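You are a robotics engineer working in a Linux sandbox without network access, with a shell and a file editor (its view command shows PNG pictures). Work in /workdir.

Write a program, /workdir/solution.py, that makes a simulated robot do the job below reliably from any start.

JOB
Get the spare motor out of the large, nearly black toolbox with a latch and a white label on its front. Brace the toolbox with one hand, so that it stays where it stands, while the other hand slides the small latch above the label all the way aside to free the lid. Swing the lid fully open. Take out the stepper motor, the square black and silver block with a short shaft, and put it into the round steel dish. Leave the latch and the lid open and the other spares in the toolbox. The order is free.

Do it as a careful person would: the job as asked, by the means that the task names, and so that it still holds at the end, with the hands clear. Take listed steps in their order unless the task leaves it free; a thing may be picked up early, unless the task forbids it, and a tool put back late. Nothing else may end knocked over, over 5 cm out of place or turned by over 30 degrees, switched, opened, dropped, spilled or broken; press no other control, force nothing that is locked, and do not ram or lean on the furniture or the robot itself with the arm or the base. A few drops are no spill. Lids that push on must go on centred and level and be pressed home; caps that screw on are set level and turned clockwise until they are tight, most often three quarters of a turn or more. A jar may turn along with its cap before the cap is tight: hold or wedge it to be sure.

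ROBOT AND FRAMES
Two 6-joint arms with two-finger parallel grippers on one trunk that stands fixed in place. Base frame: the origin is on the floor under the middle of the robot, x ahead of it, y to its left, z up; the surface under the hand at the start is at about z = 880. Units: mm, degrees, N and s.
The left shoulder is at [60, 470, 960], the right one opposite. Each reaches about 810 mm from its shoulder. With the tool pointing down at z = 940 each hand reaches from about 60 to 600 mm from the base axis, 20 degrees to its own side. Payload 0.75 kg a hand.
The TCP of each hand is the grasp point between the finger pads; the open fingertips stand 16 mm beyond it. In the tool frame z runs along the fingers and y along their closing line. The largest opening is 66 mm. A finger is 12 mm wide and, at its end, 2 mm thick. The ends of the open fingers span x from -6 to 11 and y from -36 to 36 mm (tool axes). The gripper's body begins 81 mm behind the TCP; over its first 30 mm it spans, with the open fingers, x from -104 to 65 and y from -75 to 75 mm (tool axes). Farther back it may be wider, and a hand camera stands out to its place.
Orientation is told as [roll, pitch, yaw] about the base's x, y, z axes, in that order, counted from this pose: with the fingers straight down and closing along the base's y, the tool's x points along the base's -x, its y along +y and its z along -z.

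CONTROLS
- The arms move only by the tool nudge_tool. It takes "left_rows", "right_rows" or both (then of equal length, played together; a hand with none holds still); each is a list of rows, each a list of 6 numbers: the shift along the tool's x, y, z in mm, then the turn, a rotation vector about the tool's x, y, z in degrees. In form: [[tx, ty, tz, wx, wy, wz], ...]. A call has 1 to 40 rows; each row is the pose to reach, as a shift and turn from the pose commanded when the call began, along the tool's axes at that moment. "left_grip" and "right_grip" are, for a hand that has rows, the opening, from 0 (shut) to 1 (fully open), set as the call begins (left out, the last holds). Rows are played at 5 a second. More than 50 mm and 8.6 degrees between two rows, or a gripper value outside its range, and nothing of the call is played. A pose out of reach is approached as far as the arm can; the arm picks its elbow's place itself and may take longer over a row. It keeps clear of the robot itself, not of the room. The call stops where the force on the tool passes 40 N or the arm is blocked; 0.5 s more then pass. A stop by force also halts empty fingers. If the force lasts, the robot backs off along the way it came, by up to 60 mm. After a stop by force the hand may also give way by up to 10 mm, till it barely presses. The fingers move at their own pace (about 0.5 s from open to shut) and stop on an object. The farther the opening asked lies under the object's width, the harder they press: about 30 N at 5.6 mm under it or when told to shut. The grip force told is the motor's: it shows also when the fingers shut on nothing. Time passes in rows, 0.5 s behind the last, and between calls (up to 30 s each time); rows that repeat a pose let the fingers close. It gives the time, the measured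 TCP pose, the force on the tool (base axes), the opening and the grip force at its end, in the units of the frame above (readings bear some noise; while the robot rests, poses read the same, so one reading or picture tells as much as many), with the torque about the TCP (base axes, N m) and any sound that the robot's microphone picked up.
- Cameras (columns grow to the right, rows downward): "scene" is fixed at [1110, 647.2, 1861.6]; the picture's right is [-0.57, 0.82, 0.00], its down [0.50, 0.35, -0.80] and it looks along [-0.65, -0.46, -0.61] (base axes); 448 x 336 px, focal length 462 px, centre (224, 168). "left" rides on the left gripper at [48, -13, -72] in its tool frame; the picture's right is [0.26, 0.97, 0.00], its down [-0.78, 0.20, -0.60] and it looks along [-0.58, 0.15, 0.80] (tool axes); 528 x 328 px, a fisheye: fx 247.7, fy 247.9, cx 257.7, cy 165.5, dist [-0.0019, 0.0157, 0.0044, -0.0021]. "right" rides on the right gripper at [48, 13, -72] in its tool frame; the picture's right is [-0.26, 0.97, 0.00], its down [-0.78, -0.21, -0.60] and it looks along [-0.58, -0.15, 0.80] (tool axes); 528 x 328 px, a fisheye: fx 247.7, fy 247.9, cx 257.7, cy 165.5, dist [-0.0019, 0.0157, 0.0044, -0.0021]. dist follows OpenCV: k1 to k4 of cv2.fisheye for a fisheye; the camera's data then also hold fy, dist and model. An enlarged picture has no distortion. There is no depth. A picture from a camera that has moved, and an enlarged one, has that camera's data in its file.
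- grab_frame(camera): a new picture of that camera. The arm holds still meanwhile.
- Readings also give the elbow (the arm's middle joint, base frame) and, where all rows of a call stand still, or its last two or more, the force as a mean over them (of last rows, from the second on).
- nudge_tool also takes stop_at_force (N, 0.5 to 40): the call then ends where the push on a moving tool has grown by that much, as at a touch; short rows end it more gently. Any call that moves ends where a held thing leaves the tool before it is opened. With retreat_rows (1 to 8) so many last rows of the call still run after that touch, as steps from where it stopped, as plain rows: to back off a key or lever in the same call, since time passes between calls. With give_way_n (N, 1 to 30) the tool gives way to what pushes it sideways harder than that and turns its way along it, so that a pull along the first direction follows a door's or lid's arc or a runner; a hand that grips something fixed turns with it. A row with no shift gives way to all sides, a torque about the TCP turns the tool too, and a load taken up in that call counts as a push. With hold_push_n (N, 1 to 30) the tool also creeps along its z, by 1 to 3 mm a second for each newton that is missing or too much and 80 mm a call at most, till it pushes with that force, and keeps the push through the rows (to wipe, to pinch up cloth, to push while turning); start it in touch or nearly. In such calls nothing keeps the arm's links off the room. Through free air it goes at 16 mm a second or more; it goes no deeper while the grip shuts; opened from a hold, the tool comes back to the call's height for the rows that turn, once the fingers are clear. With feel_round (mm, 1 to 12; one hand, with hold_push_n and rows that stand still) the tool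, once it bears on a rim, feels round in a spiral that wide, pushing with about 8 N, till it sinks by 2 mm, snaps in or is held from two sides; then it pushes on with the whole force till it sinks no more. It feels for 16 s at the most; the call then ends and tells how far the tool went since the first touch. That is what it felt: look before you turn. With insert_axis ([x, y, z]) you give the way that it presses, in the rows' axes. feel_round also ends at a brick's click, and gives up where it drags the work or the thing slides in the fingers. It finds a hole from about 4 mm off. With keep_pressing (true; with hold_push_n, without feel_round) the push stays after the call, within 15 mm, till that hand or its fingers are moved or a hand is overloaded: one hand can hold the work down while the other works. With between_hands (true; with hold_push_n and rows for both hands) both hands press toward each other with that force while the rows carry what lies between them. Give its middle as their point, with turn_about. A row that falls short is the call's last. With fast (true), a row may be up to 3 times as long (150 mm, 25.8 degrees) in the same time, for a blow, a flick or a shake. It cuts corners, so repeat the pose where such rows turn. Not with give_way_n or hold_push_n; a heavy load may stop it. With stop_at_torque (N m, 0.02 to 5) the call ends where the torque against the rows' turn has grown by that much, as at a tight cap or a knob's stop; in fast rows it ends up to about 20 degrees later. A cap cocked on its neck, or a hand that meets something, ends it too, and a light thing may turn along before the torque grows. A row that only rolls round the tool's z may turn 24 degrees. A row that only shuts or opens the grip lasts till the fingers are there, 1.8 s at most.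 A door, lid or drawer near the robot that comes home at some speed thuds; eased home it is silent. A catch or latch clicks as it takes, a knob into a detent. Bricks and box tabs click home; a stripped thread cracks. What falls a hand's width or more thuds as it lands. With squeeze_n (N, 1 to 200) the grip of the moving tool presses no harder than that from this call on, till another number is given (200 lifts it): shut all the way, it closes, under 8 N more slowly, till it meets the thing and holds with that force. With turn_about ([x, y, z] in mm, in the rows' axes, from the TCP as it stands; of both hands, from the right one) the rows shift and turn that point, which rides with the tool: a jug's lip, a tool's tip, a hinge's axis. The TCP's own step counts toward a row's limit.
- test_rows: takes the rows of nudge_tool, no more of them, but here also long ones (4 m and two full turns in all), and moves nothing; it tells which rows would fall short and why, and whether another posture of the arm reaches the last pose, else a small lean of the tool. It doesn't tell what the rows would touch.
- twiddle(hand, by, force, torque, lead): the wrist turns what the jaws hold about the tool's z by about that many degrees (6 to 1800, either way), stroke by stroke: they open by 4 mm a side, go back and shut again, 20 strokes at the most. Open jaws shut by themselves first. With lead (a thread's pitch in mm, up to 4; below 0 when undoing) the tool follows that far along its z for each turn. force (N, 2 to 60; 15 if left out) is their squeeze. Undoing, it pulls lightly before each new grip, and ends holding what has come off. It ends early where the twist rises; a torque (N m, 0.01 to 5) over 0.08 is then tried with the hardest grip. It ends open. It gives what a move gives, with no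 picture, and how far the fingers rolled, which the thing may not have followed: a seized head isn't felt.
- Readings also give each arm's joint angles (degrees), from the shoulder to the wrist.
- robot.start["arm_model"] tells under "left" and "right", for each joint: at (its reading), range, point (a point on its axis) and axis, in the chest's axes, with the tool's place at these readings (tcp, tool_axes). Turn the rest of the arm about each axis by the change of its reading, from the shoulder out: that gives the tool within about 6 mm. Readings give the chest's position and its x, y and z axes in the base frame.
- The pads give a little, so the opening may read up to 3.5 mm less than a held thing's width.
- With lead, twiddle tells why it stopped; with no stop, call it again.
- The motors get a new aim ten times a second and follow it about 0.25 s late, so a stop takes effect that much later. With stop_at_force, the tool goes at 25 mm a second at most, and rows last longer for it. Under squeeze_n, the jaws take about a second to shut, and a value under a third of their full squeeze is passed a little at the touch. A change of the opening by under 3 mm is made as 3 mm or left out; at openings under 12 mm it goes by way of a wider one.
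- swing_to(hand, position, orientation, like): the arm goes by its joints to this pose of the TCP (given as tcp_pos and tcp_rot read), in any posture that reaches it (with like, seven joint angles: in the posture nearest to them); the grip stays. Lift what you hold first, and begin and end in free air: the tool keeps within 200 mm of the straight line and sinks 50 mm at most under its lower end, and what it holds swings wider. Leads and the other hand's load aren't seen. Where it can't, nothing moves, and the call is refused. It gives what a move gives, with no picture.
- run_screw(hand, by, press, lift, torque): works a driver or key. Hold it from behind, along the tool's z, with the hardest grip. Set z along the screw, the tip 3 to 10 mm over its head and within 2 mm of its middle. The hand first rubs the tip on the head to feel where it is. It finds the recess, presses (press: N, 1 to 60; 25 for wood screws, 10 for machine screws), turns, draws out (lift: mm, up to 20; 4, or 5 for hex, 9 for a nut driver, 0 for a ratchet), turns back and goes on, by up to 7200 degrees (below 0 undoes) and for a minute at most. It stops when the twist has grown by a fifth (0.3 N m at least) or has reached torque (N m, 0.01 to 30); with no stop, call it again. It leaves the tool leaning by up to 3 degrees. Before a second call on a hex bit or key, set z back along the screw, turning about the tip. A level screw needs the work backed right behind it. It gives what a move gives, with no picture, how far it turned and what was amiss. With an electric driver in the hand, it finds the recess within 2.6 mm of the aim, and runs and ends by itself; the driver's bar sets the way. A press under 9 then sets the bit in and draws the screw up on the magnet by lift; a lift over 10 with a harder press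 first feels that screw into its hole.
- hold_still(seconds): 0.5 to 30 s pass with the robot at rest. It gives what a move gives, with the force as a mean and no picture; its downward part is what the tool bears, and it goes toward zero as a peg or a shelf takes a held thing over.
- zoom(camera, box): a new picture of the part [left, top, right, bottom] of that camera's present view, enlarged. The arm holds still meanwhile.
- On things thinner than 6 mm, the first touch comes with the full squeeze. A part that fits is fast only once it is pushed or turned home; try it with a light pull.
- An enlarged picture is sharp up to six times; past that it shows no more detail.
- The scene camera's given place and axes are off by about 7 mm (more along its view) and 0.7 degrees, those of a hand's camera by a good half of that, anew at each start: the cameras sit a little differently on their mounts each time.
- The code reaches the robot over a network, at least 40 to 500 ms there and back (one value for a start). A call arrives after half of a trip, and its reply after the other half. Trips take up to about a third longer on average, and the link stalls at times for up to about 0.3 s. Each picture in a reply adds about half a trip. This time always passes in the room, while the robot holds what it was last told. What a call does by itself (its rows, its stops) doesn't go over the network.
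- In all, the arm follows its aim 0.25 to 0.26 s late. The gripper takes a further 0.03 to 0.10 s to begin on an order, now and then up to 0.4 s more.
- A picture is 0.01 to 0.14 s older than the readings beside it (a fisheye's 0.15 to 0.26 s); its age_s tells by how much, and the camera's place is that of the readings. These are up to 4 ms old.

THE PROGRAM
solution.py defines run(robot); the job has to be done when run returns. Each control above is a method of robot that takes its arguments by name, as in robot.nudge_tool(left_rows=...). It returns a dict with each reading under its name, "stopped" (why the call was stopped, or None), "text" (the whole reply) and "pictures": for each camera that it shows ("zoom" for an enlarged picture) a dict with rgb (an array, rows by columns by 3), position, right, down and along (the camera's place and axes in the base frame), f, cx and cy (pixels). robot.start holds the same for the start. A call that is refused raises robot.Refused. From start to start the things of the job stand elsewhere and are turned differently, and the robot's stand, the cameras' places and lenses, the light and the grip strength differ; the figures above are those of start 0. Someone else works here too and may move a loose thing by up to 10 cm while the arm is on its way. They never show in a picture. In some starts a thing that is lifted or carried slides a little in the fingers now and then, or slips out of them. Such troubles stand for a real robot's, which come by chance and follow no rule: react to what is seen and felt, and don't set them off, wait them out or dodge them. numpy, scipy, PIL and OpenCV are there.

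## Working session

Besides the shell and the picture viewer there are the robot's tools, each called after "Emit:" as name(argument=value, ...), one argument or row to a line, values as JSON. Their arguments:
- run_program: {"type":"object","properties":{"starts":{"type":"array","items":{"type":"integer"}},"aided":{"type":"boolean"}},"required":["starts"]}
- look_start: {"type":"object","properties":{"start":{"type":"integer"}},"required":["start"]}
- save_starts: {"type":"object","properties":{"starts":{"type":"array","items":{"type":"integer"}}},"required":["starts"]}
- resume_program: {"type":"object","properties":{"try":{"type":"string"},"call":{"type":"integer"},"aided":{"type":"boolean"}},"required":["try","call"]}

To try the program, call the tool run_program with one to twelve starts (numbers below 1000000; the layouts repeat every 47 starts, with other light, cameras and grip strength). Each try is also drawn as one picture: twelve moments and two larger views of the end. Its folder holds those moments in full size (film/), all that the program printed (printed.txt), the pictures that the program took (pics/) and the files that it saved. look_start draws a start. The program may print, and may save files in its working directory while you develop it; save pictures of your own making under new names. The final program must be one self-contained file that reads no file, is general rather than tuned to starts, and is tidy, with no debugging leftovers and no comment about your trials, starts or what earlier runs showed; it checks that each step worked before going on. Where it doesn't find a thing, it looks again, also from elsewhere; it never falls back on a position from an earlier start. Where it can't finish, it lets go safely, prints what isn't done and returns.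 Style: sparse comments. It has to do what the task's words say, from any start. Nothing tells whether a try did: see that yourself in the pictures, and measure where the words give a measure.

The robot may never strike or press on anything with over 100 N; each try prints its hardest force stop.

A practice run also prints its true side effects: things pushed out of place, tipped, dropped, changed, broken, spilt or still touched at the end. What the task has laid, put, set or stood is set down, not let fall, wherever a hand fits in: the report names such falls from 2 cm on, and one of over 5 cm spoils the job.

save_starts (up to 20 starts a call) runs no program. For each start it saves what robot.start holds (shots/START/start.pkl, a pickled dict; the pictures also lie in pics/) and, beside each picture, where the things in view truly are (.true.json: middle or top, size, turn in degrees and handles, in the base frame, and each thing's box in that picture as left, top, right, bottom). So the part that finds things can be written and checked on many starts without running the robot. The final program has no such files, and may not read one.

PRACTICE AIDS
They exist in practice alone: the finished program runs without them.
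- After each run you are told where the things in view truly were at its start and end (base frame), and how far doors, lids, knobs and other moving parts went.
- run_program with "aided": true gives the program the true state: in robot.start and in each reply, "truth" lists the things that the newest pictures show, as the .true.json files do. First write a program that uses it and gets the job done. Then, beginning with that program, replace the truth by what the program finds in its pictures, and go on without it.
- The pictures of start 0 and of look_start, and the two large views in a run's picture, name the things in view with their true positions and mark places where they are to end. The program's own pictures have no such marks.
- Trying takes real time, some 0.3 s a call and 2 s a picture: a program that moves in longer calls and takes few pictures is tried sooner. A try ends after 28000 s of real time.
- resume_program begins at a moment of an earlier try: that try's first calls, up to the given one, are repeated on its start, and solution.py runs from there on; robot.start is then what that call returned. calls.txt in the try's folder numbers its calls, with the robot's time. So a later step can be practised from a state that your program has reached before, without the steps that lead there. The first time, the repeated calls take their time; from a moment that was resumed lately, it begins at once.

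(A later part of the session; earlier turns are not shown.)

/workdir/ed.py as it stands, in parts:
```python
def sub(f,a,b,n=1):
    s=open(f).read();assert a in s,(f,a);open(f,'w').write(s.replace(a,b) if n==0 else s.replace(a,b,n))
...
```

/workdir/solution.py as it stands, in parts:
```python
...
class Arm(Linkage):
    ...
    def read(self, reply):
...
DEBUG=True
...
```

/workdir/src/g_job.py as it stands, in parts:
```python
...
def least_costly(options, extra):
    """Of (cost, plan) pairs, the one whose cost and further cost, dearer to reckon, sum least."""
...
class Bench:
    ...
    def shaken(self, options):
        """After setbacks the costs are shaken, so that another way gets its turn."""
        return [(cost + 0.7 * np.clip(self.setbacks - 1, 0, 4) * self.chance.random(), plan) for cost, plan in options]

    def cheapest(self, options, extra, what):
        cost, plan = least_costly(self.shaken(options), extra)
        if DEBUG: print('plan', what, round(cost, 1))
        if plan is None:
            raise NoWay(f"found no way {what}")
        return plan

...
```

```bash
cd /workdir && sed -n 320,600p src/g_job.py
```

```text
class Opener(Bench):
    def __init__(self, robot):
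        super().__init__(robot)
        self.unlatched, self.lid_tries = False, 0

    def at(self, R, tool_point, box_point):
        return self.box @ placed(R, tool_point, box_point)

    def facing(self, R, box_point, distance, aside=0.0):
        """A pose that has this point of the toolbox in the camera's free field."""
        return self.at(R, np.array([48 - 0.24 * distance, aside, distance - 72]), box_point)

    def fix_on_label(self, hand, margin=0.35):
        view = hand.look(apply(self.box, np.r_[LABEL, corners((-14, -74, 73), (40, -63, 96))]), margin)
        seen = find_label(view, self.box)
        if seen is None:
            raise Lost("the label is not where it was")
        self.anchor(hand, view, self.box, seen)
        return view

    # ---- latch

    def on_latch(self, R, x, out=0.0):
        return self.at(R, latch_tip(R)[1], LATCH_LINE + (x, -out, 0))

    def latch_poses(self, R):
        slant = max(0.0, R[1, 1])
        close = (150, 45) if latch_tip(R)[0] < OPEN else (145 + 32 * slant, 0)
        return [self.facing(R, (5, -63, 48), 215), self.facing(R, (12 - 9 * slant, -66, 60), *close),
                self.on_latch(R, -24, 6), self.on_latch(R, 27)]

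    def brace_poses(self, stance, spot):
        R = aimed(*stance)
        on_lid = [self.at(R, lowest_tip(R)[1], spot + off) for off in (30 * Z - 30 * R[:, 2], 0, -12 * Z)]
        lookout = aimed(stance[0], np.clip(stance[1], 28, 42), stance[2] or -90)
        return [self.facing(lookout, (spot[0] / 3, 0, 70), 280, -140 * np.sign(lookout[2, 1])), *on_lid]

    def brace_options(self, hand):
        options = []
        for x, y in itertools.product((-99, -87, -80, -72, -50, -25, 0, 25, 50, 72, 87, 99), (-42, -32, -22, 0, 25, 46)):
            spot = np.array([x, y, LID[1][2]])
            straight = hand.bearing(apply(self.box, spot)) - yaw_of(self.box)
            overhang = max(0.0, 290 - apply(self.box, spot)[0])
            for aside, (dip, roll) in itertools.product((-32, -16, 0, 16, 32), BRACE_STANCES):
                stance = (straight + aside, dip, roll)
                cost = (x / 74) ** 6 + ((y + 60) / (24 if x < 0 else 30)) ** 2 + (aside / 45) ** 2 + (overhang / 15) ** 2
                cost += BRACE_STANCES[dip, roll]
                options.append((cost + hand.effort(self.brace_poses(stance, spot)), (stance, spot)))
        return [option for option in options if option[0] < math.inf]

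    def plan_brace(self, hand, R, options):
        helper = hand.partner
        busy = self.around() + [b for T in self.latch_poses(R) for b in hand.blocks(hand.posture(T))]

        def crowding(plan):
            poses, opening = self.brace_poses(*plan), lowest_tip(aimed(*plan[0]))[0]
            cost = 0.0
            for T, things, behind, least, ample in ((poses[2], busy, None, 18, 45), (poses[2], self.box_blocks(), 60, 5, 18)):
                cost += tight(helper.room([T], things, opening, behind), least, ample) if cost < math.inf else 0
            return cost + (tight(helper.room(poses[:2], busy, OPEN), 18, 35) if cost < math.inf else 0)

        return least_costly(options, crowding)

    def plan_latch(self):
        braces = {hand: self.shaken(self.brace_options(hand)) for hand in self.hands}
        floor = {hand: min((cost for cost, _ in braces[hand]), default=math.inf) for hand in self.hands}
        options, chosen, along = [], {}, self.box[:3, 0]
        for hand, azimuth, dip in itertools.product(self.hands, range(36, 87, 7), (12, 18, 25, 31, 37, 44)):
            R = aimed(azimuth, dip)
            cost = hand.effort(self.latch_poses(R)) + ((azimuth - 78) / 20) ** 2 + ((dip - 37) / 14) ** 2
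            if cost < math.inf:
                reading = np.linalg.norm(hand.drag(hand.posture(self.on_latch(R, 24)), along) + 10 * along)
                options.append((cost + (max(0.0, reading - 27) / 4) ** 2 + floor[hand.partner], (hand, azimuth, dip)))

        def further(plan):
            hand, R = plan[0], aimed(*plan[1:])
            cost = tight(hand.room(self.latch_poses(R), self.around(), latch_tip(R)[0]), 6, 35)
            if cost == math.inf or len(chosen) >= 8 and any(chosen.values()):
                return math.inf
            more, chosen[plan] = self.plan_brace(hand, R, braces[hand.partner])
            return cost + more - floor[hand.partner]

        plan = self.cheapest(options, further, "to the latch with the toolbox braced")
        return plan[0], aimed(*plan[1:]), *chosen[plan]

    def push_latch(self, hand, R, brace, offset, deeper):
        """Push the thumb ridge in short steps, harder as needed, until the latch is at its end; the bracing hand pushes back."""
        along, start, tip = self.box[:3, 0], offset - RIDGE_HALF, latch_tip(R)[1]
        hand.move(self.on_latch(R, start - 23, 16))
        hand.settle(self.on_latch(R, start - 21, 6), 2.0, 6)
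        for back in (17, 13, 9):
            hand.move(self.on_latch(R, start - back, 5.5), pace=5)
        idle = hand.felt(tip, along)
        hand.move(self.on_latch(R, start - 6, 1 - deeper), pace=2, load=0)
        softness = 1000 * np.radians(hand.give(hand.q, tip) @ along) @ hand.levers(hand.q, tip) @ along
        step = np.clip(1.8 * softness, 1.1, 2.2)
        place, push, sliding, stuck = apply(inv(self.box) @ hand.tool, tip), 0.0, [], 0
        if DEBUG: print('  latch start', place.round(1), round(idle, 1), round(softness, 2))
        for _ in range(70):
            hand.move(self.on_latch(R, place[0] + step, -deeper), pace=20, load=hand.give(hand.q, tip) @ along * (push + 0.3))
            before, place = place, apply(inv(self.box) @ hand.tool, tip)
            push = max(0.1, hand.felt(tip, along) - idle)
            if not brace.holds() or place[0] < start - 18:
                break
            brace.meet(push)
            if DEBUG: print('   latch %.1f %.1f %.1f F%.1f r%.0f' % (*place, push, np.linalg.norm(hand.force)), 'brace %.1f %.1f %.1f' % tuple(brace.drift() @ self.box[:3, :3]), 'c%.1f p%.0f r%.0f' % (brace.counter, brace.press, np.linalg.norm(brace.hand.force)), true_box())
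            stuck = stuck + 1 if place[0] - before[0] < 0.4 * step else 0
            beyond = place[0] - brace.drift() @ along - (LATCH_TRAVEL - RIDGE_HALF)
            if not stuck and beyond > offset + 6 - LATCH_TRAVEL:
                sliding.append(push)
            rise = push - np.median(sliding or [math.inf])
            home = stuck and beyond > -9 and rise > (5 if beyond < -2.5 else 2.5 if stuck == 1 else 1.2)
            home = home or push > 11 and beyond > -1 and rise > 1.4
            if home or beyond > 6 or push > 26 or np.linalg.norm(hand.force) > OVERLOAD:
                break
        for left in (0.6, 0.25):
            hand.move(self.on_latch(R, place[0] - 1), pace=20, load=hand.give(hand.q, tip) @ along * push * left)
            brace.meet(push * left * (left > 0.5))

    def work_latch(self, hand, R, brace):
        """Push and look in turn, until the latch is seen at its end. After a slip the fingertip is set deeper."""
        offset = deeper = 0.0
        for pushes_left in range(6, -1, -1):
            before, offset = offset, latch_offset(self.fix_on_label(hand), self.box)
            if DEBUG: print('  offset', offset, true_box()); stage('latched')
            if offset > LATCH_TRAVEL - 0.6 or min(before, offset) > LATCH_TRAVEL - 2:
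                return
            if not pushes_left:
                raise Failed("the latch is not all the way aside")
            try:
                self.push_latch(hand, R, brace, offset, deeper)
                deeper = min(deeper + 1, 2)
            except Stopped:
                brace.press -= 1
                brace.bear_down()
            x = apply(inv(self.box) @ hand.tool, latch_tip(R)[1])[0]
            hand.move(self.on_latch(R, x - 7, 4), self.on_latch(R, x - 14, 25), pace=6)
            if not brace.holds():
                raise Lost("the bracing hand slipped")
            brace.meet(0.0)
            hand.move(self.latch_poses(R)[1])

    def slide_latch(self):
        hand, R, stance, spot = self.plan_latch()
        helper = hand.partner
        if DEBUG: stage('latch'); print('latch', hand.name, describe(R), 'brace', np.round(stance), spot)
        far, close = self.latch_poses(R)[:2]
        self.go(helper, self.brace_poses(stance, spot)[0])
        self.go(hand, far, latch_tip(R)[0])
        self.fix_on_label(hand, 0.6)
        self.fix_from_around(helper)
        alike = [(cost, plan) for cost, plan in self.shaken(self.brace_options(helper)) if plan[0][2] == stance[2]]
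        stance, spot = self.plan_brace(hand, R, alike)[1] or (stance, spot)
        if DEBUG: print('  brace', np.round(stance), spot)
        _, above, on_lid, _ = self.brace_poses(stance, spot)
        hand.move(close)
        if latch_offset(self.fix_on_label(hand), self.box) < LATCH_TRAVEL - 0.6:
            opening, tip = lowest_tip(aimed(*stance))
            self.go(helper, above, opening, 25)
            try:
                if not helper.touch_down(on_lid, 20):
                    raise Lost("the bracing hand did not meet the lid")
                brace, helper.pressing = Brace(helper, tip, self.box[:3, 0]), True
                brace.bear_down()
                self.work_latch(hand, R, brace)
            finally:
                helper.pressing = False
                with contextlib.suppress(Stopped):
                    helper.hold(helper.q)
                helper.move(shifted(helper.tool, 12 * (Z - helper.tool[:3, 2])), above, pace=10)
                hand.move(far)
        self.unlatched = True
        self.park(helper)

    # ---- lid

    def under_lid(self, R, angle, lid_point):
        """A pose with the lower fingertip, by its corner nearest to the toolbox, at a point of the lid."""
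        tip = np.array([TIP_X + 5 * np.clip(R[1, 0] / 0.15, -1, 1), -np.sign(R[2, 1]) * OPEN / 2, TIP_Z])
        return self.at(R, tip, apply(lid_pose(angle), lid_point))

    def lid_poses(self, R, x):
        aside, label = -np.sign(R[2, 1]) * OPEN / 2, LABEL.mean(0)
        return [self.facing(R, label, 235, 1.6 * aside), self.facing(R, label, 180, 1.2 * aside), self.under_lid(R, 0, (x, -64, 82)),
                *(self.under_lid(R, angle, (x, -45, z)) for angle, z in ((22, 78), (60, 88), (LID_OPEN + 2, 88)))]

    def lip_lookout(self, hand, R, x):
        """Cost and pose of the place nearest to the lip from which the label still shows."""
        lip, things = self.lid_poses(R, x)[2], self.box_blocks() + self.around()
        shifts = grid(range(-30, 91, 10), range(-90, -29, 10), range(-20, 31, 10)) @ self.box[:3, :3].T
        margins = hand.sees(lip, apply(self.box, outline(LABEL, (5, 2, 5, 2))[:, 0]) - shifts[:, None])
        options = [(np.linalg.norm(shift) / 30 + tight(margin, 8, 26) / 4, shifted(lip, shift)) for shift, margin in zip(shifts, margins)]
        return least_costly(sorted(options, key=lambda option: option[0])[:25],
                            lambda T: math.inf if hand.effort([T]) == math.inf else tight(hand.room([T], things, OPEN), 14, 22) / 4)

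    def plan_lid(self):
        options = []
        for hand, azimuth, dip, roll, x in itertools.product(self.hands, range(34, 147, 8), (8, 14, 20, 26), (-90, 90), (-48, -60, -72)):
            R = aimed(azimuth, dip, roll)
            cost = hand.effort(self.lid_poses(R, x)) + ((azimuth - 90) / 30) ** 2 + ((dip - 18) / 10) ** 2 + ((x + 56) / 20) ** 2
            options.append((cost, (hand, R, x)))

        def further(plan):
            cost = tight(plan[0].room(self.lid_poses(*plan[1:])[:3], self.around(), OPEN), 8, 30)
            return cost + (0.4 * min(self.lip_lookout(*plan)[0], 5) if cost < math.inf else 0)

        return self.cheapest(options, further, "to the lid's lip")

    def open_lid(self):
        """Raise the lid by its lip, then reach under it and push it over to its stop."""
        hand, R, x = self.plan_lid()
        if DEBUG: stage('lid'); print('lid', hand.name, describe(R), x)
        far, close = self.lid_poses(R, x)[:2]
        self.park(hand.partner)
        self.go(hand, far)
        self.fix_on_label(hand, 0.6)
        hand.move(close)
        self.fix_on_label(hand)
        closest = self.lip_lookout(hand, R, x)[1]
        if closest is not None:
            hand.move(closest, pace=10)
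            with contextlib.suppress(Lost):
                self.fix_on_label(hand, 0.2)

        def at(angle, y, z):
            return self.under_lid(R, angle, (x, y, z))

        start, under = max(self.lid - 6, 0), -64 + 2 * min(self.lid_tries, 3)
        self.lid_tries += 1
        try:
            hand.move(at(start, -92, 82))
            if start < 20:
                hand.settle(at(start, -73, 82), pace=8)
                hand.settle(at(start, under, 82), pace=4)
                hand.move(*[at(angle, under, 90) for angle in np.arange(start, 25, 2)], pace=4, load=0)
                hand.move(at(24, -66, 76), pace=6)
                start = 22
            hand.move(at(start, -45, 78), pace=6)
            hand.move(*[at(angle, -45, 88) for angle in np.arange(start + 2, 90, 3)], pace=7)
            hand.move(*[at(angle, -45, 88) for angle in (90, 92, 94, LID_OPEN, LID_OPEN + 2)], pace=3, load=0)
            if DEBUG: print('   lid end', apply(inv(self.box @ lid_pose(96)) @ hand.tool @ inv(at(96, -45, 88)) @ self.box @ lid_pose(96), (x, -45, 88)).round(1))
            self.lid = LID_OPEN
        finally:
            hand.move(shifted(hand.tool, -20 * self.box[:3, 1]), shifted(hand.tool, -70 * self.box[:3, 1]), pace=10)
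```

```bash
cd /workdir && cat src/h_fetch.py
```

```text
# ---------------------------------------------------------------- the motor's way to the dish

PINCH = TIP - 6.5 * Z
SHAFT_GRIPS = ((1.0, 22.0, 12.0), (1.8, 16.0, 13.0), (3.0, 15.0, 15.5))  # cost, opening, height over the face
BODY_GRIPS = ((0.0, 58.0, 3.0), (3.0, 45.0, 11.0))  # cost, opening, height over the middle


class Grasp:
    """A way to take the motor. The fingers close level but for the cant, which the motor will follow."""

    def __init__(self, hand, motor, opening, point, azimuth, dip, roll, cant=0):
        self.hand, self.opening, self.dip, self.roll, self.by_body = hand, opening, dip, roll, opening > 36
        R = aimed(azimuth, dip, roll)
        self.pose = placed(R @ turn(cant * X), PINCH, point)
        self.held = inv(placed(R, PINCH, point)) @ motor

    def set_downs(self, place):
        """(cost, pose) of ways to stand the motor at this place."""
        for aside, lean in itertools.product((0, -25, 25, -55, 55), (0, 8, -8, -15, -22)):
            R = aimed(self.hand.bearing(place) + aside, self.dip + lean, self.roll)
            T = placed(R, apply(self.held, MOTOR_MIDDLE), place + (18 + 0.25 * abs(lean)) * Z)
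            yield self.hand.effort([T, shifted(T, 30 * Z)]) + (lean / 9) ** 2 + (aside / 120) ** 2, T

    def raised(self, T, shift):
        T = shifted(T, shift)
        return self.hand.eased(T, apply(T @ self.held, MOTOR_MIDDLE))

    def way_back(self, T):
        back = shifted(T, -45 * T[:3, 2])
        return [back, self.hand.eased(shifted(back, 40 * Z), back[:3, 3])]


class Fetcher(Opener):
    def __init__(self, robot):
        super().__init__(robot)
        self.motor = self.grasp = self.trace = None
        self.laid, self.relays, self.tried = False, 0, []

    def middle(self):
        return apply(self.motor, MOTOR_MIDDLE)

    def top(self):
        """The frame of the motor's upper side."""
        return pose(turn(yaw_of(self.motor) * Z), self.middle() + 18 * Z)

    def in_box(self):
        return bool(distances([self.middle()], [block(self.box, *BODY)])[0] < 0)

    def in_dish(self):
        return np.linalg.norm((self.middle() - self.dish[:3, 3])[:2]) < DISH_RADIUS - 18

    # ---- finding it

    def floor(self, places):
        """The places, dropped onto the table or the floor of the toolbox or the dish."""
        places = np.array(places, float) * (1, 1, 0) + TABLE * Z
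        boxed = distances(places + 44 * Z, [block(self.box, *BODY)]) < 0
        dished = np.linalg.norm(places - self.dish[:3, 3], axis=1) < DISH_RADIUS
        return places + (FLOOR * boxed + DISH_FLOOR * dished)[:, None] * Z

    def floors_near(self, around, reach):
        places = near(pose(p=around), reach, 3)
        return self.floor(places[np.abs(distances(places + 44 * Z, [block(self.box, *BODY)]) + 1) > 12])

    def look_into_box(self, x):
        points = apply(self.box, grid(x + np.linspace(-54, 54, 5), np.linspace(-60, 64, 5), [40]))
        eyes = [((dx / 70) ** 2 + (y / 70) ** 2 + ((z - 290) / 100) ** 2, apply(self.box, (x + dx, y, z)))
                for dx, y, z in grid((-50, 0, 50), (-80, -40, 0), (250, 310))]
        hand, viewpoint = self.take_viewpoint(points, eyes)
        self.fix_on_outline(hand)
        if hand.sees(hand.tool, points) < 5:
            self.go(hand, viewpoint)
        view = self.look(hand, points, 0.2)
        quality, seen = find_in_box(view, self.floors_near(apply(self.box, (x, 0, 0)), 85))
        if DEBUG: sighted(self, quality, seen)
        top = apply(seen, MOTOR_MIDDLE) + 18 * Z
        rise = (TABLE + FLOOR + 36 - top[2]) * Z
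        if quality < 0.6 or abs(rise[2]) > 28:
            raise Lost("the motor is not in the toolbox")
        view.camera = shifted(view.camera, rise)
        quality, box = fit_body(view, self.box, self.lid, top + rise)
        if DEBUG: print('  body', round(quality, 2), apply(inv(box), top + rise).round(1))
        seen = self.box @ inv(box) @ shifted(seen, rise) if quality > 0.7 else seen
        self.motor = resting(np.r_[apply(seen, MOTOR_MIDDLE)[:2], TABLE + FLOOR + 18], yaw_of(seen), 90 * lying(seen))

    def look_at_table(self, around, reach):
        points = near(pose(p=around), reach / 2, reach / 2) + 20 * Z
        eyes = [((x * x + y * y) / 120 ** 2, np.r_[around[:2], TABLE] + (x, y, 290)) for x, y in grid((-120, -60, 0), (-120, -60, 0, 60, 120))]
        hand, _ = self.take_viewpoint(points, eyes)
        if np.linalg.norm((around - self.dish[:3, 3])[:2]) < DISH_RADIUS + 30:
            self.fix_on_dish(hand)
        view = self.look(hand, points, 0.6)
        quality, seen = find_in_open(view, self.floors_near(around, reach))
        if DEBUG: sighted(self, quality, seen)
        if quality < 0.6:
            raise Lost("the motor is not on the table")
        middle, tilt = apply(seen, MOTOR_MIDDLE), tilt_of(seen) * lying(seen)
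        self.motor = resting(view.on_level(view.project(middle), self.floor([middle])[0, 2] + middle_height(tilt)), yaw_of(seen), tilt)

    def seek(self):
        """Look for the motor where it was last, then in the toolbox and farther around."""
        if DEBUG: stage('seek')
        looks = [(self.look_into_box, x) for x in (-58, 55)]
        if self.trace is not None:
            outside = distances([np.r_[self.trace[:2], TABLE + 44]], [block(self.box, *BODY)])[0]
            looks = looks if outside < 100 else []
            looks.insert(2 * (outside < 0), (self.look_at_table, self.trace, 110))
            looks += [(self.look_at_table, self.trace + 130 * heading(a), 110) for a in range(0, 360, 72)]
        for look, *where in looks:
            try:
                return look(*where)
            except Stopped:
                raise
            except Failed:
                continue
        raise Lost("did not find the motor")

    # ---- planning

    def grasps(self, hand):
        """(cost, grasp) by the shaft or by the body. The ends of a lying motor are taken above its shaft."""
        straight, cants = hand.bearing(self.middle()), (0, -6, 6, -12, 12)
        if lying(self.motor):
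            sides = (90, 270) if leaning(self.motor) else range(0, 360, 90)
            ways = [(opening, self.middle() + (height if a % 180 else 12) * Z, yaw_of(self.motor) + a, cant, cost + 1.5 * (a % 180 == 0))
                    for (cost, opening, height), a, cant in itertools.product(BODY_GRIPS, sides, cants)]
        else:
            ways = [(BODY_GRIPS[0][1], self.middle(), yaw_of(self.motor) + a, 0, 0) for a in range(0, 360, 90)]
            ways += [(opening, apply(self.motor, height * Z), straight + aside, cant, cost)
                     for (cost, opening, height), aside, cant in itertools.product(SHAFT_GRIPS, range(-90, 91, 10), cants)]
        for dip, roll, (opening, point, azimuth, cant, cost) in itertools.product(range(90, 44, -5), (0, 180), ways):
            yield cost + ((90 - dip) / 32) ** 2 + (cant / 9) ** 2, Grasp(hand, self.motor, opening, point, azimuth, dip, roll, cant)

    def over_motor(self, grasp, height, roll=0):
        """A pose for looking at the motor, with the fingertips about so far above it."""
        distance, top, R = 88 + height / -grasp.pose[2, 2], self.top()[:3, 3], grasp.pose[:3, :3] @ turn(roll * Z)
        return grasp.hand.eased(placed(R, np.array([48 - 0.24 * distance, 0, distance - 72]), top), top)

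    def plan_looks(self, grasp, things):
        """The cost, and two poses to look at the motor from: turned as for the grasp, or rolled where a wall would hide it."""
        hand, face = grasp.hand, apply(self.top(), face_edges(5)[:, 0])

        def further(poses):
            effort = hand.effort([*poses, grasp.pose])
            if effort == math.inf:
                return effort
            hidden = sum(weight * blocked((T @ hand.camera)[:3, 3], face, things, 1).mean() for T, weight in zip(poses, (0.3, 1)))
            return 0.3 * effort + 7 * hidden + tight(hand.room(poses, things, OPEN), 5, 18)

        rolls = (0, -45, 45, -85, 85) if self.in_box() else (0,)
        return least_costly([((roll / 60) ** 2, [self.over_motor(grasp, height, roll) for height in (125, 70)]) for roll in rolls], further)

    def pick_poses(self, grasp):
        """Two poses on the way to the grasp, and those of the lift."""
        T, inward = grasp.pose, np.zeros(3)
        if self.in_box():
            inward = np.r_[0.3 * (apply(self.box, (math.copysign(58, apply(inv(self.box), self.middle())[0]), 0, 0)) - self.middle())[:2], 0]
        heights = (45, 80, 112) if self.in_box() else (45, 75) if self.in_dish() else (50,)
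        return [self.over_motor(grasp, 70), shifted(T, -28 * T[:3, 2]), shifted(T, 16 * Z),
                *(grasp.raised(T, height * Z + inward) for height in heights)]

    def brink(self, point):
        """Cost of having the motor near the table's edge."""
        return (max(0.0, self.table_edge + 85 - point[0]) / 22) ** 2

    def dish_spots(self):
        return [(0, self.dish[:3, 3] + DISH_FLOOR * Z)]

    def handover(self, spot, things):
        """Cost for the left hand of taking the motor from this spot, with some reach to spare."""
        hand, options = self.left, []
        bearing = hand.bearing(spot)
        for dip, (aside, roll) in itertools.product(range(90, 44, -5), ((0, 0), (-30, 180), (30, 180))):
            T = placed(aimed(bearing + aside, dip, roll), PINCH, spot + 48 * Z)
            options.append((((90 - dip) / 32) ** 2 + 0.7 * hand.effort([shifted(T, 10 * heading(bearing) + 25 * Z)]), T))
        return least_costly(options, lambda T: tight(hand.room([T], things, SHAFT_GRIPS[0][1]), 14, 34))[0]

    def bare_spots(self, grasp):
        """(cost, place) of bare spots on the table that both this grasp and the left hand reach, best first."""
        if self.spots is None:
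            spots, things = grid(np.arange(self.table_edge + 45, 560, 20), np.arange(-200, 370, 20), [TABLE]), self.box_blocks() + self.around()
            patch = near(pose(), 55, 11) - TABLE * Z
            patches = np.maximum(spots[:, None] + patch, (self.table_edge + 20, -np.inf, 0))
            wood = np.max([view.at(view.woody, patches, 0) for view in self.views], 0).mean(1)
            costs = [tight(room, 42, 125) + 30 * (1 - share) + self.brink(spot)
                     for spot, share, room in zip(spots, wood, distances(spots + 20 * Z, things))]
            self.spots = [(cost + self.handover(spot, things), spot) for cost, spot in zip(costs, spots) if cost < 9]
        reach = 590 + 200 * math.cos(math.radians(grasp.dip - 22))
        spots = [(cost + (max(0.0, math.dist(spot, grasp.hand.shoulder) - reach + 130) / 45) ** 2, cost, spot) for cost, spot in self.spots]
        return [(cost, spot) for _, cost, spot in sorted(spots, key=lambda spot: spot[0]) if cost < 14]

    def put_options(self, grasp, places):
        """The ways to stand the motor at these (cost, place) pairs, and how to reckon their further cost."""
        hand, things = grasp.hand, grown(self.box_blocks() + self.around(), 15)

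        def further(T):
            back = grasp.way_back(T)
            if any(hand.posture(step) is None for step in back):
                return math.inf
            room = min(hand.room([T], things, grasp.opening, behind=55), 12 + hand.room(back, things, grasp.opening, behind=55))
            return tight(room, 3, 30) + 0.1 * hand.effort([T, *(grasp.raised(T, z * Z) for z in (50, 85))])

        return [(cost + more, T) for cost, place in places for more, T in grasp.set_downs(place)], further

    def plan_put(self, grasp, places):
        hand, (options, further) = grasp.hand, self.put_options(grasp, places)
        options = [(cost + (np.abs(hand.posture(T) - hand.q).max() / 170) ** 2, T) for cost, T in options if cost < math.inf]
        return self.cheapest(options, further, "to set the motor down")

    def plan_pick(self):
        """A grasp, and the poses to look from before it."""
        things = (grown(self.box_blocks(hollow=True), 12 * (not self.in_box())) + BACKDROP
                  + grown(self.dish_blocks(hollow=True), 12 * (not self.in_dish())))
        onward = {}

        def way_on(grasp):
            hand, stance = grasp.hand, (grasp.hand, grasp.dip, grasp.roll, grasp.by_body)
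            if stance not in onward:
                places = [(cost, spot + 20 * heading(hand.bearing(spot))) for cost, spot in self.dish_spots()]
                onward[stance] = least_costly(*self.put_options(grasp, places))[0]
                if hand is self.right and onward[stance] > 3:
                    relay = 2.5 + 3 * self.relays + least_costly(*self.put_options(grasp, self.bare_spots(grasp)[:25]))[0]
                    onward[stance] = min(onward[stance], relay)
            return onward[stance]

        def further(grasp):
            hand = grasp.hand
            cost = tight(hand.room([grasp.pose], things, grasp.opening), 1, 10)
            if cost == math.inf:
                return cost
            poses = self.pick_poses(grasp)
            if hand.effort(poses) == math.inf:
                return math.inf
            return (cost + 0.3 * hand.effort(poses) + gap(poses[0], grasp.pose)[1] / 12 + way_on(grasp)
                    + tight(hand.room(poses, things, grasp.opening), 1, 6) + self.plan_looks(grasp, things)[0])

        def repeats(grasp):
            return sum(far < 25 and angle < 30 for far, angle in (gap(T, grasp.pose) for T in self.tried))

        options = [(cost + 0.5 * hand.effort([grasp.pose]) + 1.5 * repeats(grasp), grasp)
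                   for hand in self.hands for cost, grasp in self.grasps(hand)]
        grasp = self.cheapest(options, further, "to take the motor")
        self.tried.append(grasp.pose)
        return grasp, self.plan_looks(grasp, things)[1]

    # ---- taking and carrying it

    def fix_on_motor(self, hand, reach):
        view = self.look(hand, apply(self.top(), corners((-reach, -reach, 0), (reach, reach, 0))), 0.3 + 0.2 * lying(self.motor))
        eye = view.camera[:3, 3]
        for low, high in WALLS:
            if blocked(eye, apply(self.top(), 1.4 * face_edges(3)[:, 0]), [block(self.box, low, high)], 1).any():
                view.hide(apply(self.box, corners(low, high)), 2 * view.scale(self.middle()))
        quality, seen = find_again(view, self.floors_near(self.middle(), reach), self.motor, self.in_box())
        if DEBUG: sighted(self, quality, seen)
        boxed_as_known = self.in_box() and gap(seen, self.motor)[0] < 20  # part of its face may mirror a dark wall
        if quality < (0.45 if boxed_as_known else 0.6):
            raise Lost("the motor is not where it was")
        twist = wrap(yaw_of(self.motor) - yaw_of(seen), 90)
        if DEBUG: print('  shift', (self.motor - seen)[:3, 3].round(1), round(twist, 1))
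        if abs(twist) > 10 or abs(seen[2, 3] - self.motor[2, 3]) > 0.45 * reach:
            raise Lost("the motor does not stand as it did")
        hand.locate(placed(turn(twist * Z), seen[:3, 3], self.motor[:3, 3]) @ hand.tool)

    def pick(self):
        try:
            grasp, (far, close) = self.plan_pick()
        except NoWay:
            self.laid = self.in_dish()
            raise
        hand = grasp.hand
        if DEBUG: stage('pick'); print('pick', hand.name, grasp.opening, describe(grasp.pose[:3, :3]), round(hand.room([grasp.pose], self.box_blocks(True), grasp.opening), 1))
        above, before, *lift = self.pick_poses(grasp)
        self.park(hand.partner)
        self.go(hand, far)
        if self.in_box():
            with contextlib.suppress(Lost):
                self.fix_on_outline(hand)
        with contextlib.suppress(*[Lost] * self.in_box()):
            self.fix_on_motor(hand, 45)
        hand.settle(close, 2.5, 10)
        self.fix_on_motor(hand, 27)
        hand.grip(grasp.opening)
        if gap(close, above)[1] > 20:
            hand.move(above, pace=12)
        self.retreat = hand, [before, above]
        hand.settle(before, 1.2, 6)
        if grasp.opening < BODY_GRIPS[0][1]:
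            with contextlib.suppress(*[Lost] * self.in_box()):
                self.fix_on_motor(hand, 14)
        hand.settle(blend(before, grasp.pose, 0.6), 1.2, 4)
        hand.move(grasp.pose, pace=3, load=0)
        if DEBUG: print('  at grasp', (hand.tool - grasp.pose)[:3, 3].round(1))
        self.grasp, self.laid, hand.cargo = grasp, False, apply(grasp.held, MOTOR_HULL)
        hand.grip(0.0, 5)
        if DEBUG: print('  width', hand.width)
        self.check_hold()
        self.retreat = hand, lift
        hand.move(lift[0], pace=7, load=0)
        self.retreat = hand, lift[-1:]
        hand.move(*lift[1:], pace=12, load=0)
        self.retreat = None

    def check_hold(self):
        hand = self.grasp.hand
        if not (hand.width > 25 if self.grasp.by_body else 1 < hand.width < 10):
            raise Lost("the motor is not in the fingers")
        self.motor = hand.tool @ self.grasp.held
        self.trace = self.middle()

    def carry(self, goal):
        """Take the motor to a pose by the way on which a slip does least harm: low, and well in from the table's edge."""
        hand, middle = self.grasp.hand, apply(self.grasp.held, MOTOR_MIDDLE)
        things, first, last = self.obstacles(hand), hand.q, hand.posture(goal)
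        start, end = apply(hand.tool, middle), apply(goal, middle)
        if last is None or math.dist(start, end) < 70:
            return self.go(hand, goal)
        least = min(14, hand.clearance(first, things), hand.clearance(last, things))

        def posture_at(point):
            done, left = math.dist(start, point), math.dist(point, end)
            q = first + (last - first) * done / (done + left)
            T = hand.as_true(hand.fk(q))
            R = turn((hand.bearing(point) - hand.bearing(apply(T, middle))) * Z) @ T[:3, :3]
            return hand.ik(hand.as_read(placed(R, middle, point)), q)

        def toll(point):
            q = posture_at(point)
            cost = 1 + awkward(q) / 2 + self.brink(point) + ((point[2] - 18 - TABLE) / 70) ** 2
            return cost if cost == math.inf else cost + 3 * tight(hand.clearance(q, things), least, 45)

        way = cheapest_way(start, end, toll)
        count = 0 if way is None else int(max(1.5 * len(way), np.abs(last - first).max() / 4)) + 2
        path = [posture_at(point) for point in along_way(way, count)] if count else [None]
        if DEBUG: print('  carry', count, way is not None and way.round().astype(int).tolist())
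        if any(q is None or hand.clearance(q, things) < 0.6 * least for q in path) or np.abs(np.diff(path, axis=0)).max() > 25:
            return self.go(hand, goal)
        hand.drive(path)

    def fix_on_dish(self, hand):
        view = self.look(hand, apply(self.dish, circle(DISH_RADIUS, DISH_HEIGHT, 8)[:, 0]), 0.45)
        view.hide(apply(self.box, corners(BODY[0], LID[1])))
        quality, seen = find_dish(view, near(self.dish, 130, 6))
        if DEBUG: print('  dish', round(quality, 2), seen is not None and (seen - self.dish)[:3, 3].round())
        if quality < 0.35:
            raise Lost("the dish is not where it was")
        self.dish = flat_pose(*seen[:2, 3], 0)

    def set_down(self, target):
        hand = self.grasp.hand
        self.retreat = hand, [self.grasp.raised(target, 75 * Z)]
        hand.move(self.grasp.raised(target, 50 * Z), shifted(target, 28 * Z), pace=12, load=0)
        self.check_hold()
        self.laid = True
        if not hand.touch_down(target, 25) or hand.tool[2, 3] > target[2, 3] + 20:
            raise Lost("the motor does not come to rest where it should")
        if DEBUG: print('  down', (hand.tool - target)[:3, 3].round(1), hand.width)
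        self.check_hold()
        hand.hold(hand.q)
        self.retreat = hand, self.grasp.way_back(hand.tool)
        self.let_go()
        self.withdraw()

    def let_go(self):
        hand, opening = self.grasp.hand, self.grasp.opening
        self.motor, self.grasp, hand.cargo = None, None, hand.cargo[:0]
        hand.grip(opening)

    def put_at(self, target):
        hand = self.grasp.hand
        if DEBUG: print('put', describe(target[:3, :3]), target[:3, 3].round())
        self.carry(self.grasp.raised(target, 75 * Z))
        self.set_down(target)
        self.park(hand)

    def put_aside(self):
        self.relays += 1
        self.put_at(self.plan_put(self.grasp, self.bare_spots(self.grasp)[:120]))

    def put(self):
        """Stand the motor in the dish, or, where this hand cannot, on the table for the other one."""
        grasp, hand = self.grasp, self.grasp.hand
        if DEBUG: stage('put')
        self.check_hold()
        try:
            self.carry(grasp.raised(self.plan_put(grasp, self.dish_spots()), 85 * Z))
            self.check_hold()
            self.fix_on_dish(hand)
            target = self.plan_put(grasp, self.dish_spots())
        except NoWay:
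            self.setbacks += 1
            self.put_aside()
        else:
            self.put_at(target)
```

```bash
cd /workdir && cat src/i_main.py; cat ed.py; cat t64.py
```

```text
# ---------------------------------------------------------------- the job

LID_ANGLES = [LID_OPEN, 80, 62, 44, 22, 0]
SETBACKS, STEPS = 13, 90


class Job(Fetcher):
    def __init__(self, robot):
        super().__init__(robot)
        self.surveyed = self.opened = False

    def undone(self):
        states = {"the latch is not aside": self.unlatched, "the lid is not fully open": self.opened,
                  "the motor is not in the dish": self.laid and self.motor is not None and self.in_dish()}
        return [text for text, done in states.items() if not done]

    def take_stock(self):
        if DEBUG: stage('survey')
        for hand in self.hands:
            self.calibrate(hand)
        self.survey(LID_ANGLES if self.lid_tries else [0])
        self.unlatched &= self.lid > 0 or not self.lid_tries
        self.surveyed, self.opened = True, self.lid == LID_OPEN
        if DEBUG: check(self)

    def step(self):
        if self.grasp:
            self.put()
        elif not self.surveyed:
            self.take_stock()
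        elif not self.unlatched:
            self.slide_latch()
        elif not self.opened:
            self.open_lid()
            self.take_stock()
            if not self.opened:
                raise Failed("the lid did not come fully open")
        elif self.motor is None:
            self.seek()
        else:
            self.pick()

    def recover(self):
        """Set the motor down if it is held, get clear of things, and forget what may have changed."""
        self.surveyed = False
        if self.grasp:
            hand = self.grasp.hand
            hand.hold(hand.q)
            try:
                self.check_hold()
            except Lost:
                self.trace = apply(hand.tool @ self.grasp.held, MOTOR_MIDDLE)
                self.let_go()
        self.withdraw()
        if self.grasp:
            self.put_aside()
        self.motor = None
        for hand in self.hands:
            self.park(hand)

    def work(self):
        troubles = (Failed, self.robot.Refused)
        for _ in range(STEPS):
            if self.surveyed and not self.undone() or self.setbacks > SETBACKS:
                break
            try:
                self.step()
            except troubles as trouble:
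                print("Setback:", trouble)
                self.setbacks += 1
                for _ in range(3):
                    with contextlib.suppress(*troubles):
                        self.recover()
                        break
        if self.grasp:
            with contextlib.suppress(*troubles):
                self.put_aside()
        for hand in self.hands:
            with contextlib.suppress(*troubles):
                self.park(hand)
        print("Not done: " + "; ".join(self.undone()) if self.undone() else "Done: the toolbox is open and the motor is in the dish.")


def run(robot):
    Job(robot).work()
def sub(f,a,b,n=1):
    s=open(f).read();assert a in s,(f,a);open(f,'w').write(s.replace(a,b) if n==0 else s.replace(a,b,n))
def between(f,a,b,new):
    s=open(f).read();i=s.index(a);k=s.index(b,i) if b else len(s);open(f,'w').write(s[:i]+new+s[k:])
import pickle,glob,sys,numpy as np,math,re
for f in sorted(sum([glob.glob('runs/%s_start*'%a) for a in sys.argv[1:]],[])):
    K=pickle.load(open(f+'/kept.pkl','rb'));box={};lid=None;seen=False
    for k in K:
        T={t['name']:t for t in k['truth'] or []}
        if k['stage']=='lid': seen=True
        key='0' if not box else 'lid' if k['stage']=='lid' else 'after' if seen and k['stage']=='survey' else 'end' if seen else None
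        if 'spares case' in T and key and not(key=='after' and 'after' in box): box[key]=T['spares case']
        if seen and k['stage']!='lid' and 'spares case lid' in T and lid is None: lid=T['spares case lid']['now']
    if 'after' not in box: continue
    def d(a,b):
        a,b=box[a],box.get(b,box[a]);y=math.radians(a['yaw']);v=np.subtract(b['centre'],a['centre'])
        return '%3.0f %3.0f %3.0f'%(v[0]*math.cos(y)+v[1]*math.sin(y),-v[0]*math.sin(y)+v[1]*math.cos(y),(b['yaw']-a['yaw']+180)%360-180)
    s=open(f+'/out.txt').read();m=re.search(r'lid (\w)\w+ (\(.*?\)).*\n(?:.*\n)*?   lid end \[(.*)\]',s)
    print(f[5:],'latch',d('0','lid'),'| lid',d('lid','after'),'| pick',d('after','end'),'|',lid,m and (m[1],m[2],m[3].split()[2]))
```

```bash
cd /workdir && cat > final.sh <<'EOF'
cd /workdir; cat src/[a-i]_*.py | grep -v '^ *if DEBUG' > solution.py
python3 -m py_compile solution.py && ! grep -n 'DEBUG\|truth\|pickle\|open(' solution.py; wc -l solution.py; md5sum solution.py
EOF
sh final.sh; python3 -m pyflakes solution.py 2>&1 | head; python3 - <<'EOF'
import ast,re,collections
s=open('/workdir/solution.py').read()
t=ast.parse(s)
names=collections.Counter(re.findall(r'[A-Za-z_]\w*',s))
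for n in ast.walk(t):
    if isinstance(n,(ast.FunctionDef,ast.ClassDef)) and names[n.name]<2: print('unused def',n.name)
    if isinstance(n,ast.Name) and isinstance(n.ctx,ast.Store) and names[n.id]<2: print('unused name',n.id)
    if isinstance(n,ast.Attribute) and isinstance(n.ctx,ast.Store) and names[n.attr]<2: print('unused attr',n.attr)
for f in ast.walk(t):
    if isinstance(f,ast.FunctionDef):
        st={n.id for n in ast.walk(f) if isinstance(n,ast.Name) and isinstance(n.ctx,ast.Store)}|{a.arg for a in f.args.args}
        ld={n.id for n in ast.walk(f) if isinstance(n,ast.Name) and isinstance(n.ctx,ast.Load)}
        u=st-ld-{'_','self'}
        if u: print(f.name,u)
print(max(map(len,s.splitlines())), sum(len(l)>140 for l in s.splitlines()))
EOF
```

```text
1076:def find_in_open(view, floors):
1736:        quality, seen = find_in_open(view, self.floors_near(around, reach))
2110 solution.py
000ddc874da9f33edb5536aa73e4a0dc  solution.py
python3.13: No module named pyflakes
unused def run
cheapest {'cost'}
154 8
```

```bash
cd /workdir && python3 - <<'EOF'
exec(open('ed.py').read())
sub('src/g_job.py',"""        cost, plan = least_costly(self.shaken(options), extra)
        if DEBUG: print('plan', what, round(cost, 1))
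""","""        plan = least_costly(self.shaken(options), extra)[1]
        if DEBUG: print('plan', what, plan is not None and round(least_costly(options, lambda p: extra(p) if p is plan else math.inf)[0], 1) if 0 else '')
""")
sub('src/g_job.py',"""        if DEBUG: print('plan', what, plan is not None and round(least_costly(options, lambda p: extra(p) if p is plan else math.inf)[0], 1) if 0 else '')
""","")
EOF
sed -i "s/grep -n 'DEBUG\\\\|truth\\\\|pickle\\\\|open('/grep -n 'DEBUG\\\\|truth\\\\|pickle\\\\| open('/" final.sh; sh final.sh; cp solution.py final_v1.py; awk 'length>140' solution.py; python3 -c "print([(s,s%47) for s in range(611,623)])"
```

```text
2110 solution.py
c2f2ae9962273299643e639aa10bd797  solution.py
            yield [np.clip(q + lot.uniform((-15, -45, -15, 0, -20, 0), (15, 0, 25, 0, 20, 0)), JOINT_LOW + 20, JOINT_HIGH - 5) for q in (start, goal)]
    face = at(view.tone / 2 - 2 * view.warmth, np.r_[grid(np.arange(-10, 11), [-73.5], np.arange(75, 96, 2)), grid([-11], [-72, -71], np.arange(75, 95))])
    return max((fit_face(view, face) for face in search_silver(view, floors + 36 * Z, face_edges(5), 90) + expected), key=lambda fit: fit[0])
        return [*(block(self.box, *part) for part in (*(WALLS if hollow else [BODY]), FITTINGS)), block(self.box @ lid_pose(self.lid), *LID)]
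                 **{(dip, roll): cost for dip, cost in ((12, 3.0), (20, 1.8), (28, 0.8), (32, 0.6), (36, 0.4), (45, 0.2)) for roll in (-90, 90)}}
        eyes = [((x * x + y * y) / 120 ** 2, np.r_[around[:2], TABLE] + (x, y, 290)) for x, y in grid((-120, -60, 0), (-120, -60, 0, 60, 120))]
            inward = np.r_[0.3 * (apply(self.box, (math.copysign(58, apply(inv(self.box), self.middle())[0]), 0, 0)) - self.middle())[:2], 0]
            spots, things = grid(np.arange(self.table_edge + 45, 560, 20), np.arange(-200, 370, 20), [TABLE]), self.box_blocks() + self.around()
[(611, 0), (612, 1), (613, 2), (614, 3), (615, 4), (616, 5), (617, 6), (618, 7), (619, 8), (620, 9), (621, 10), (622, 11)]
```

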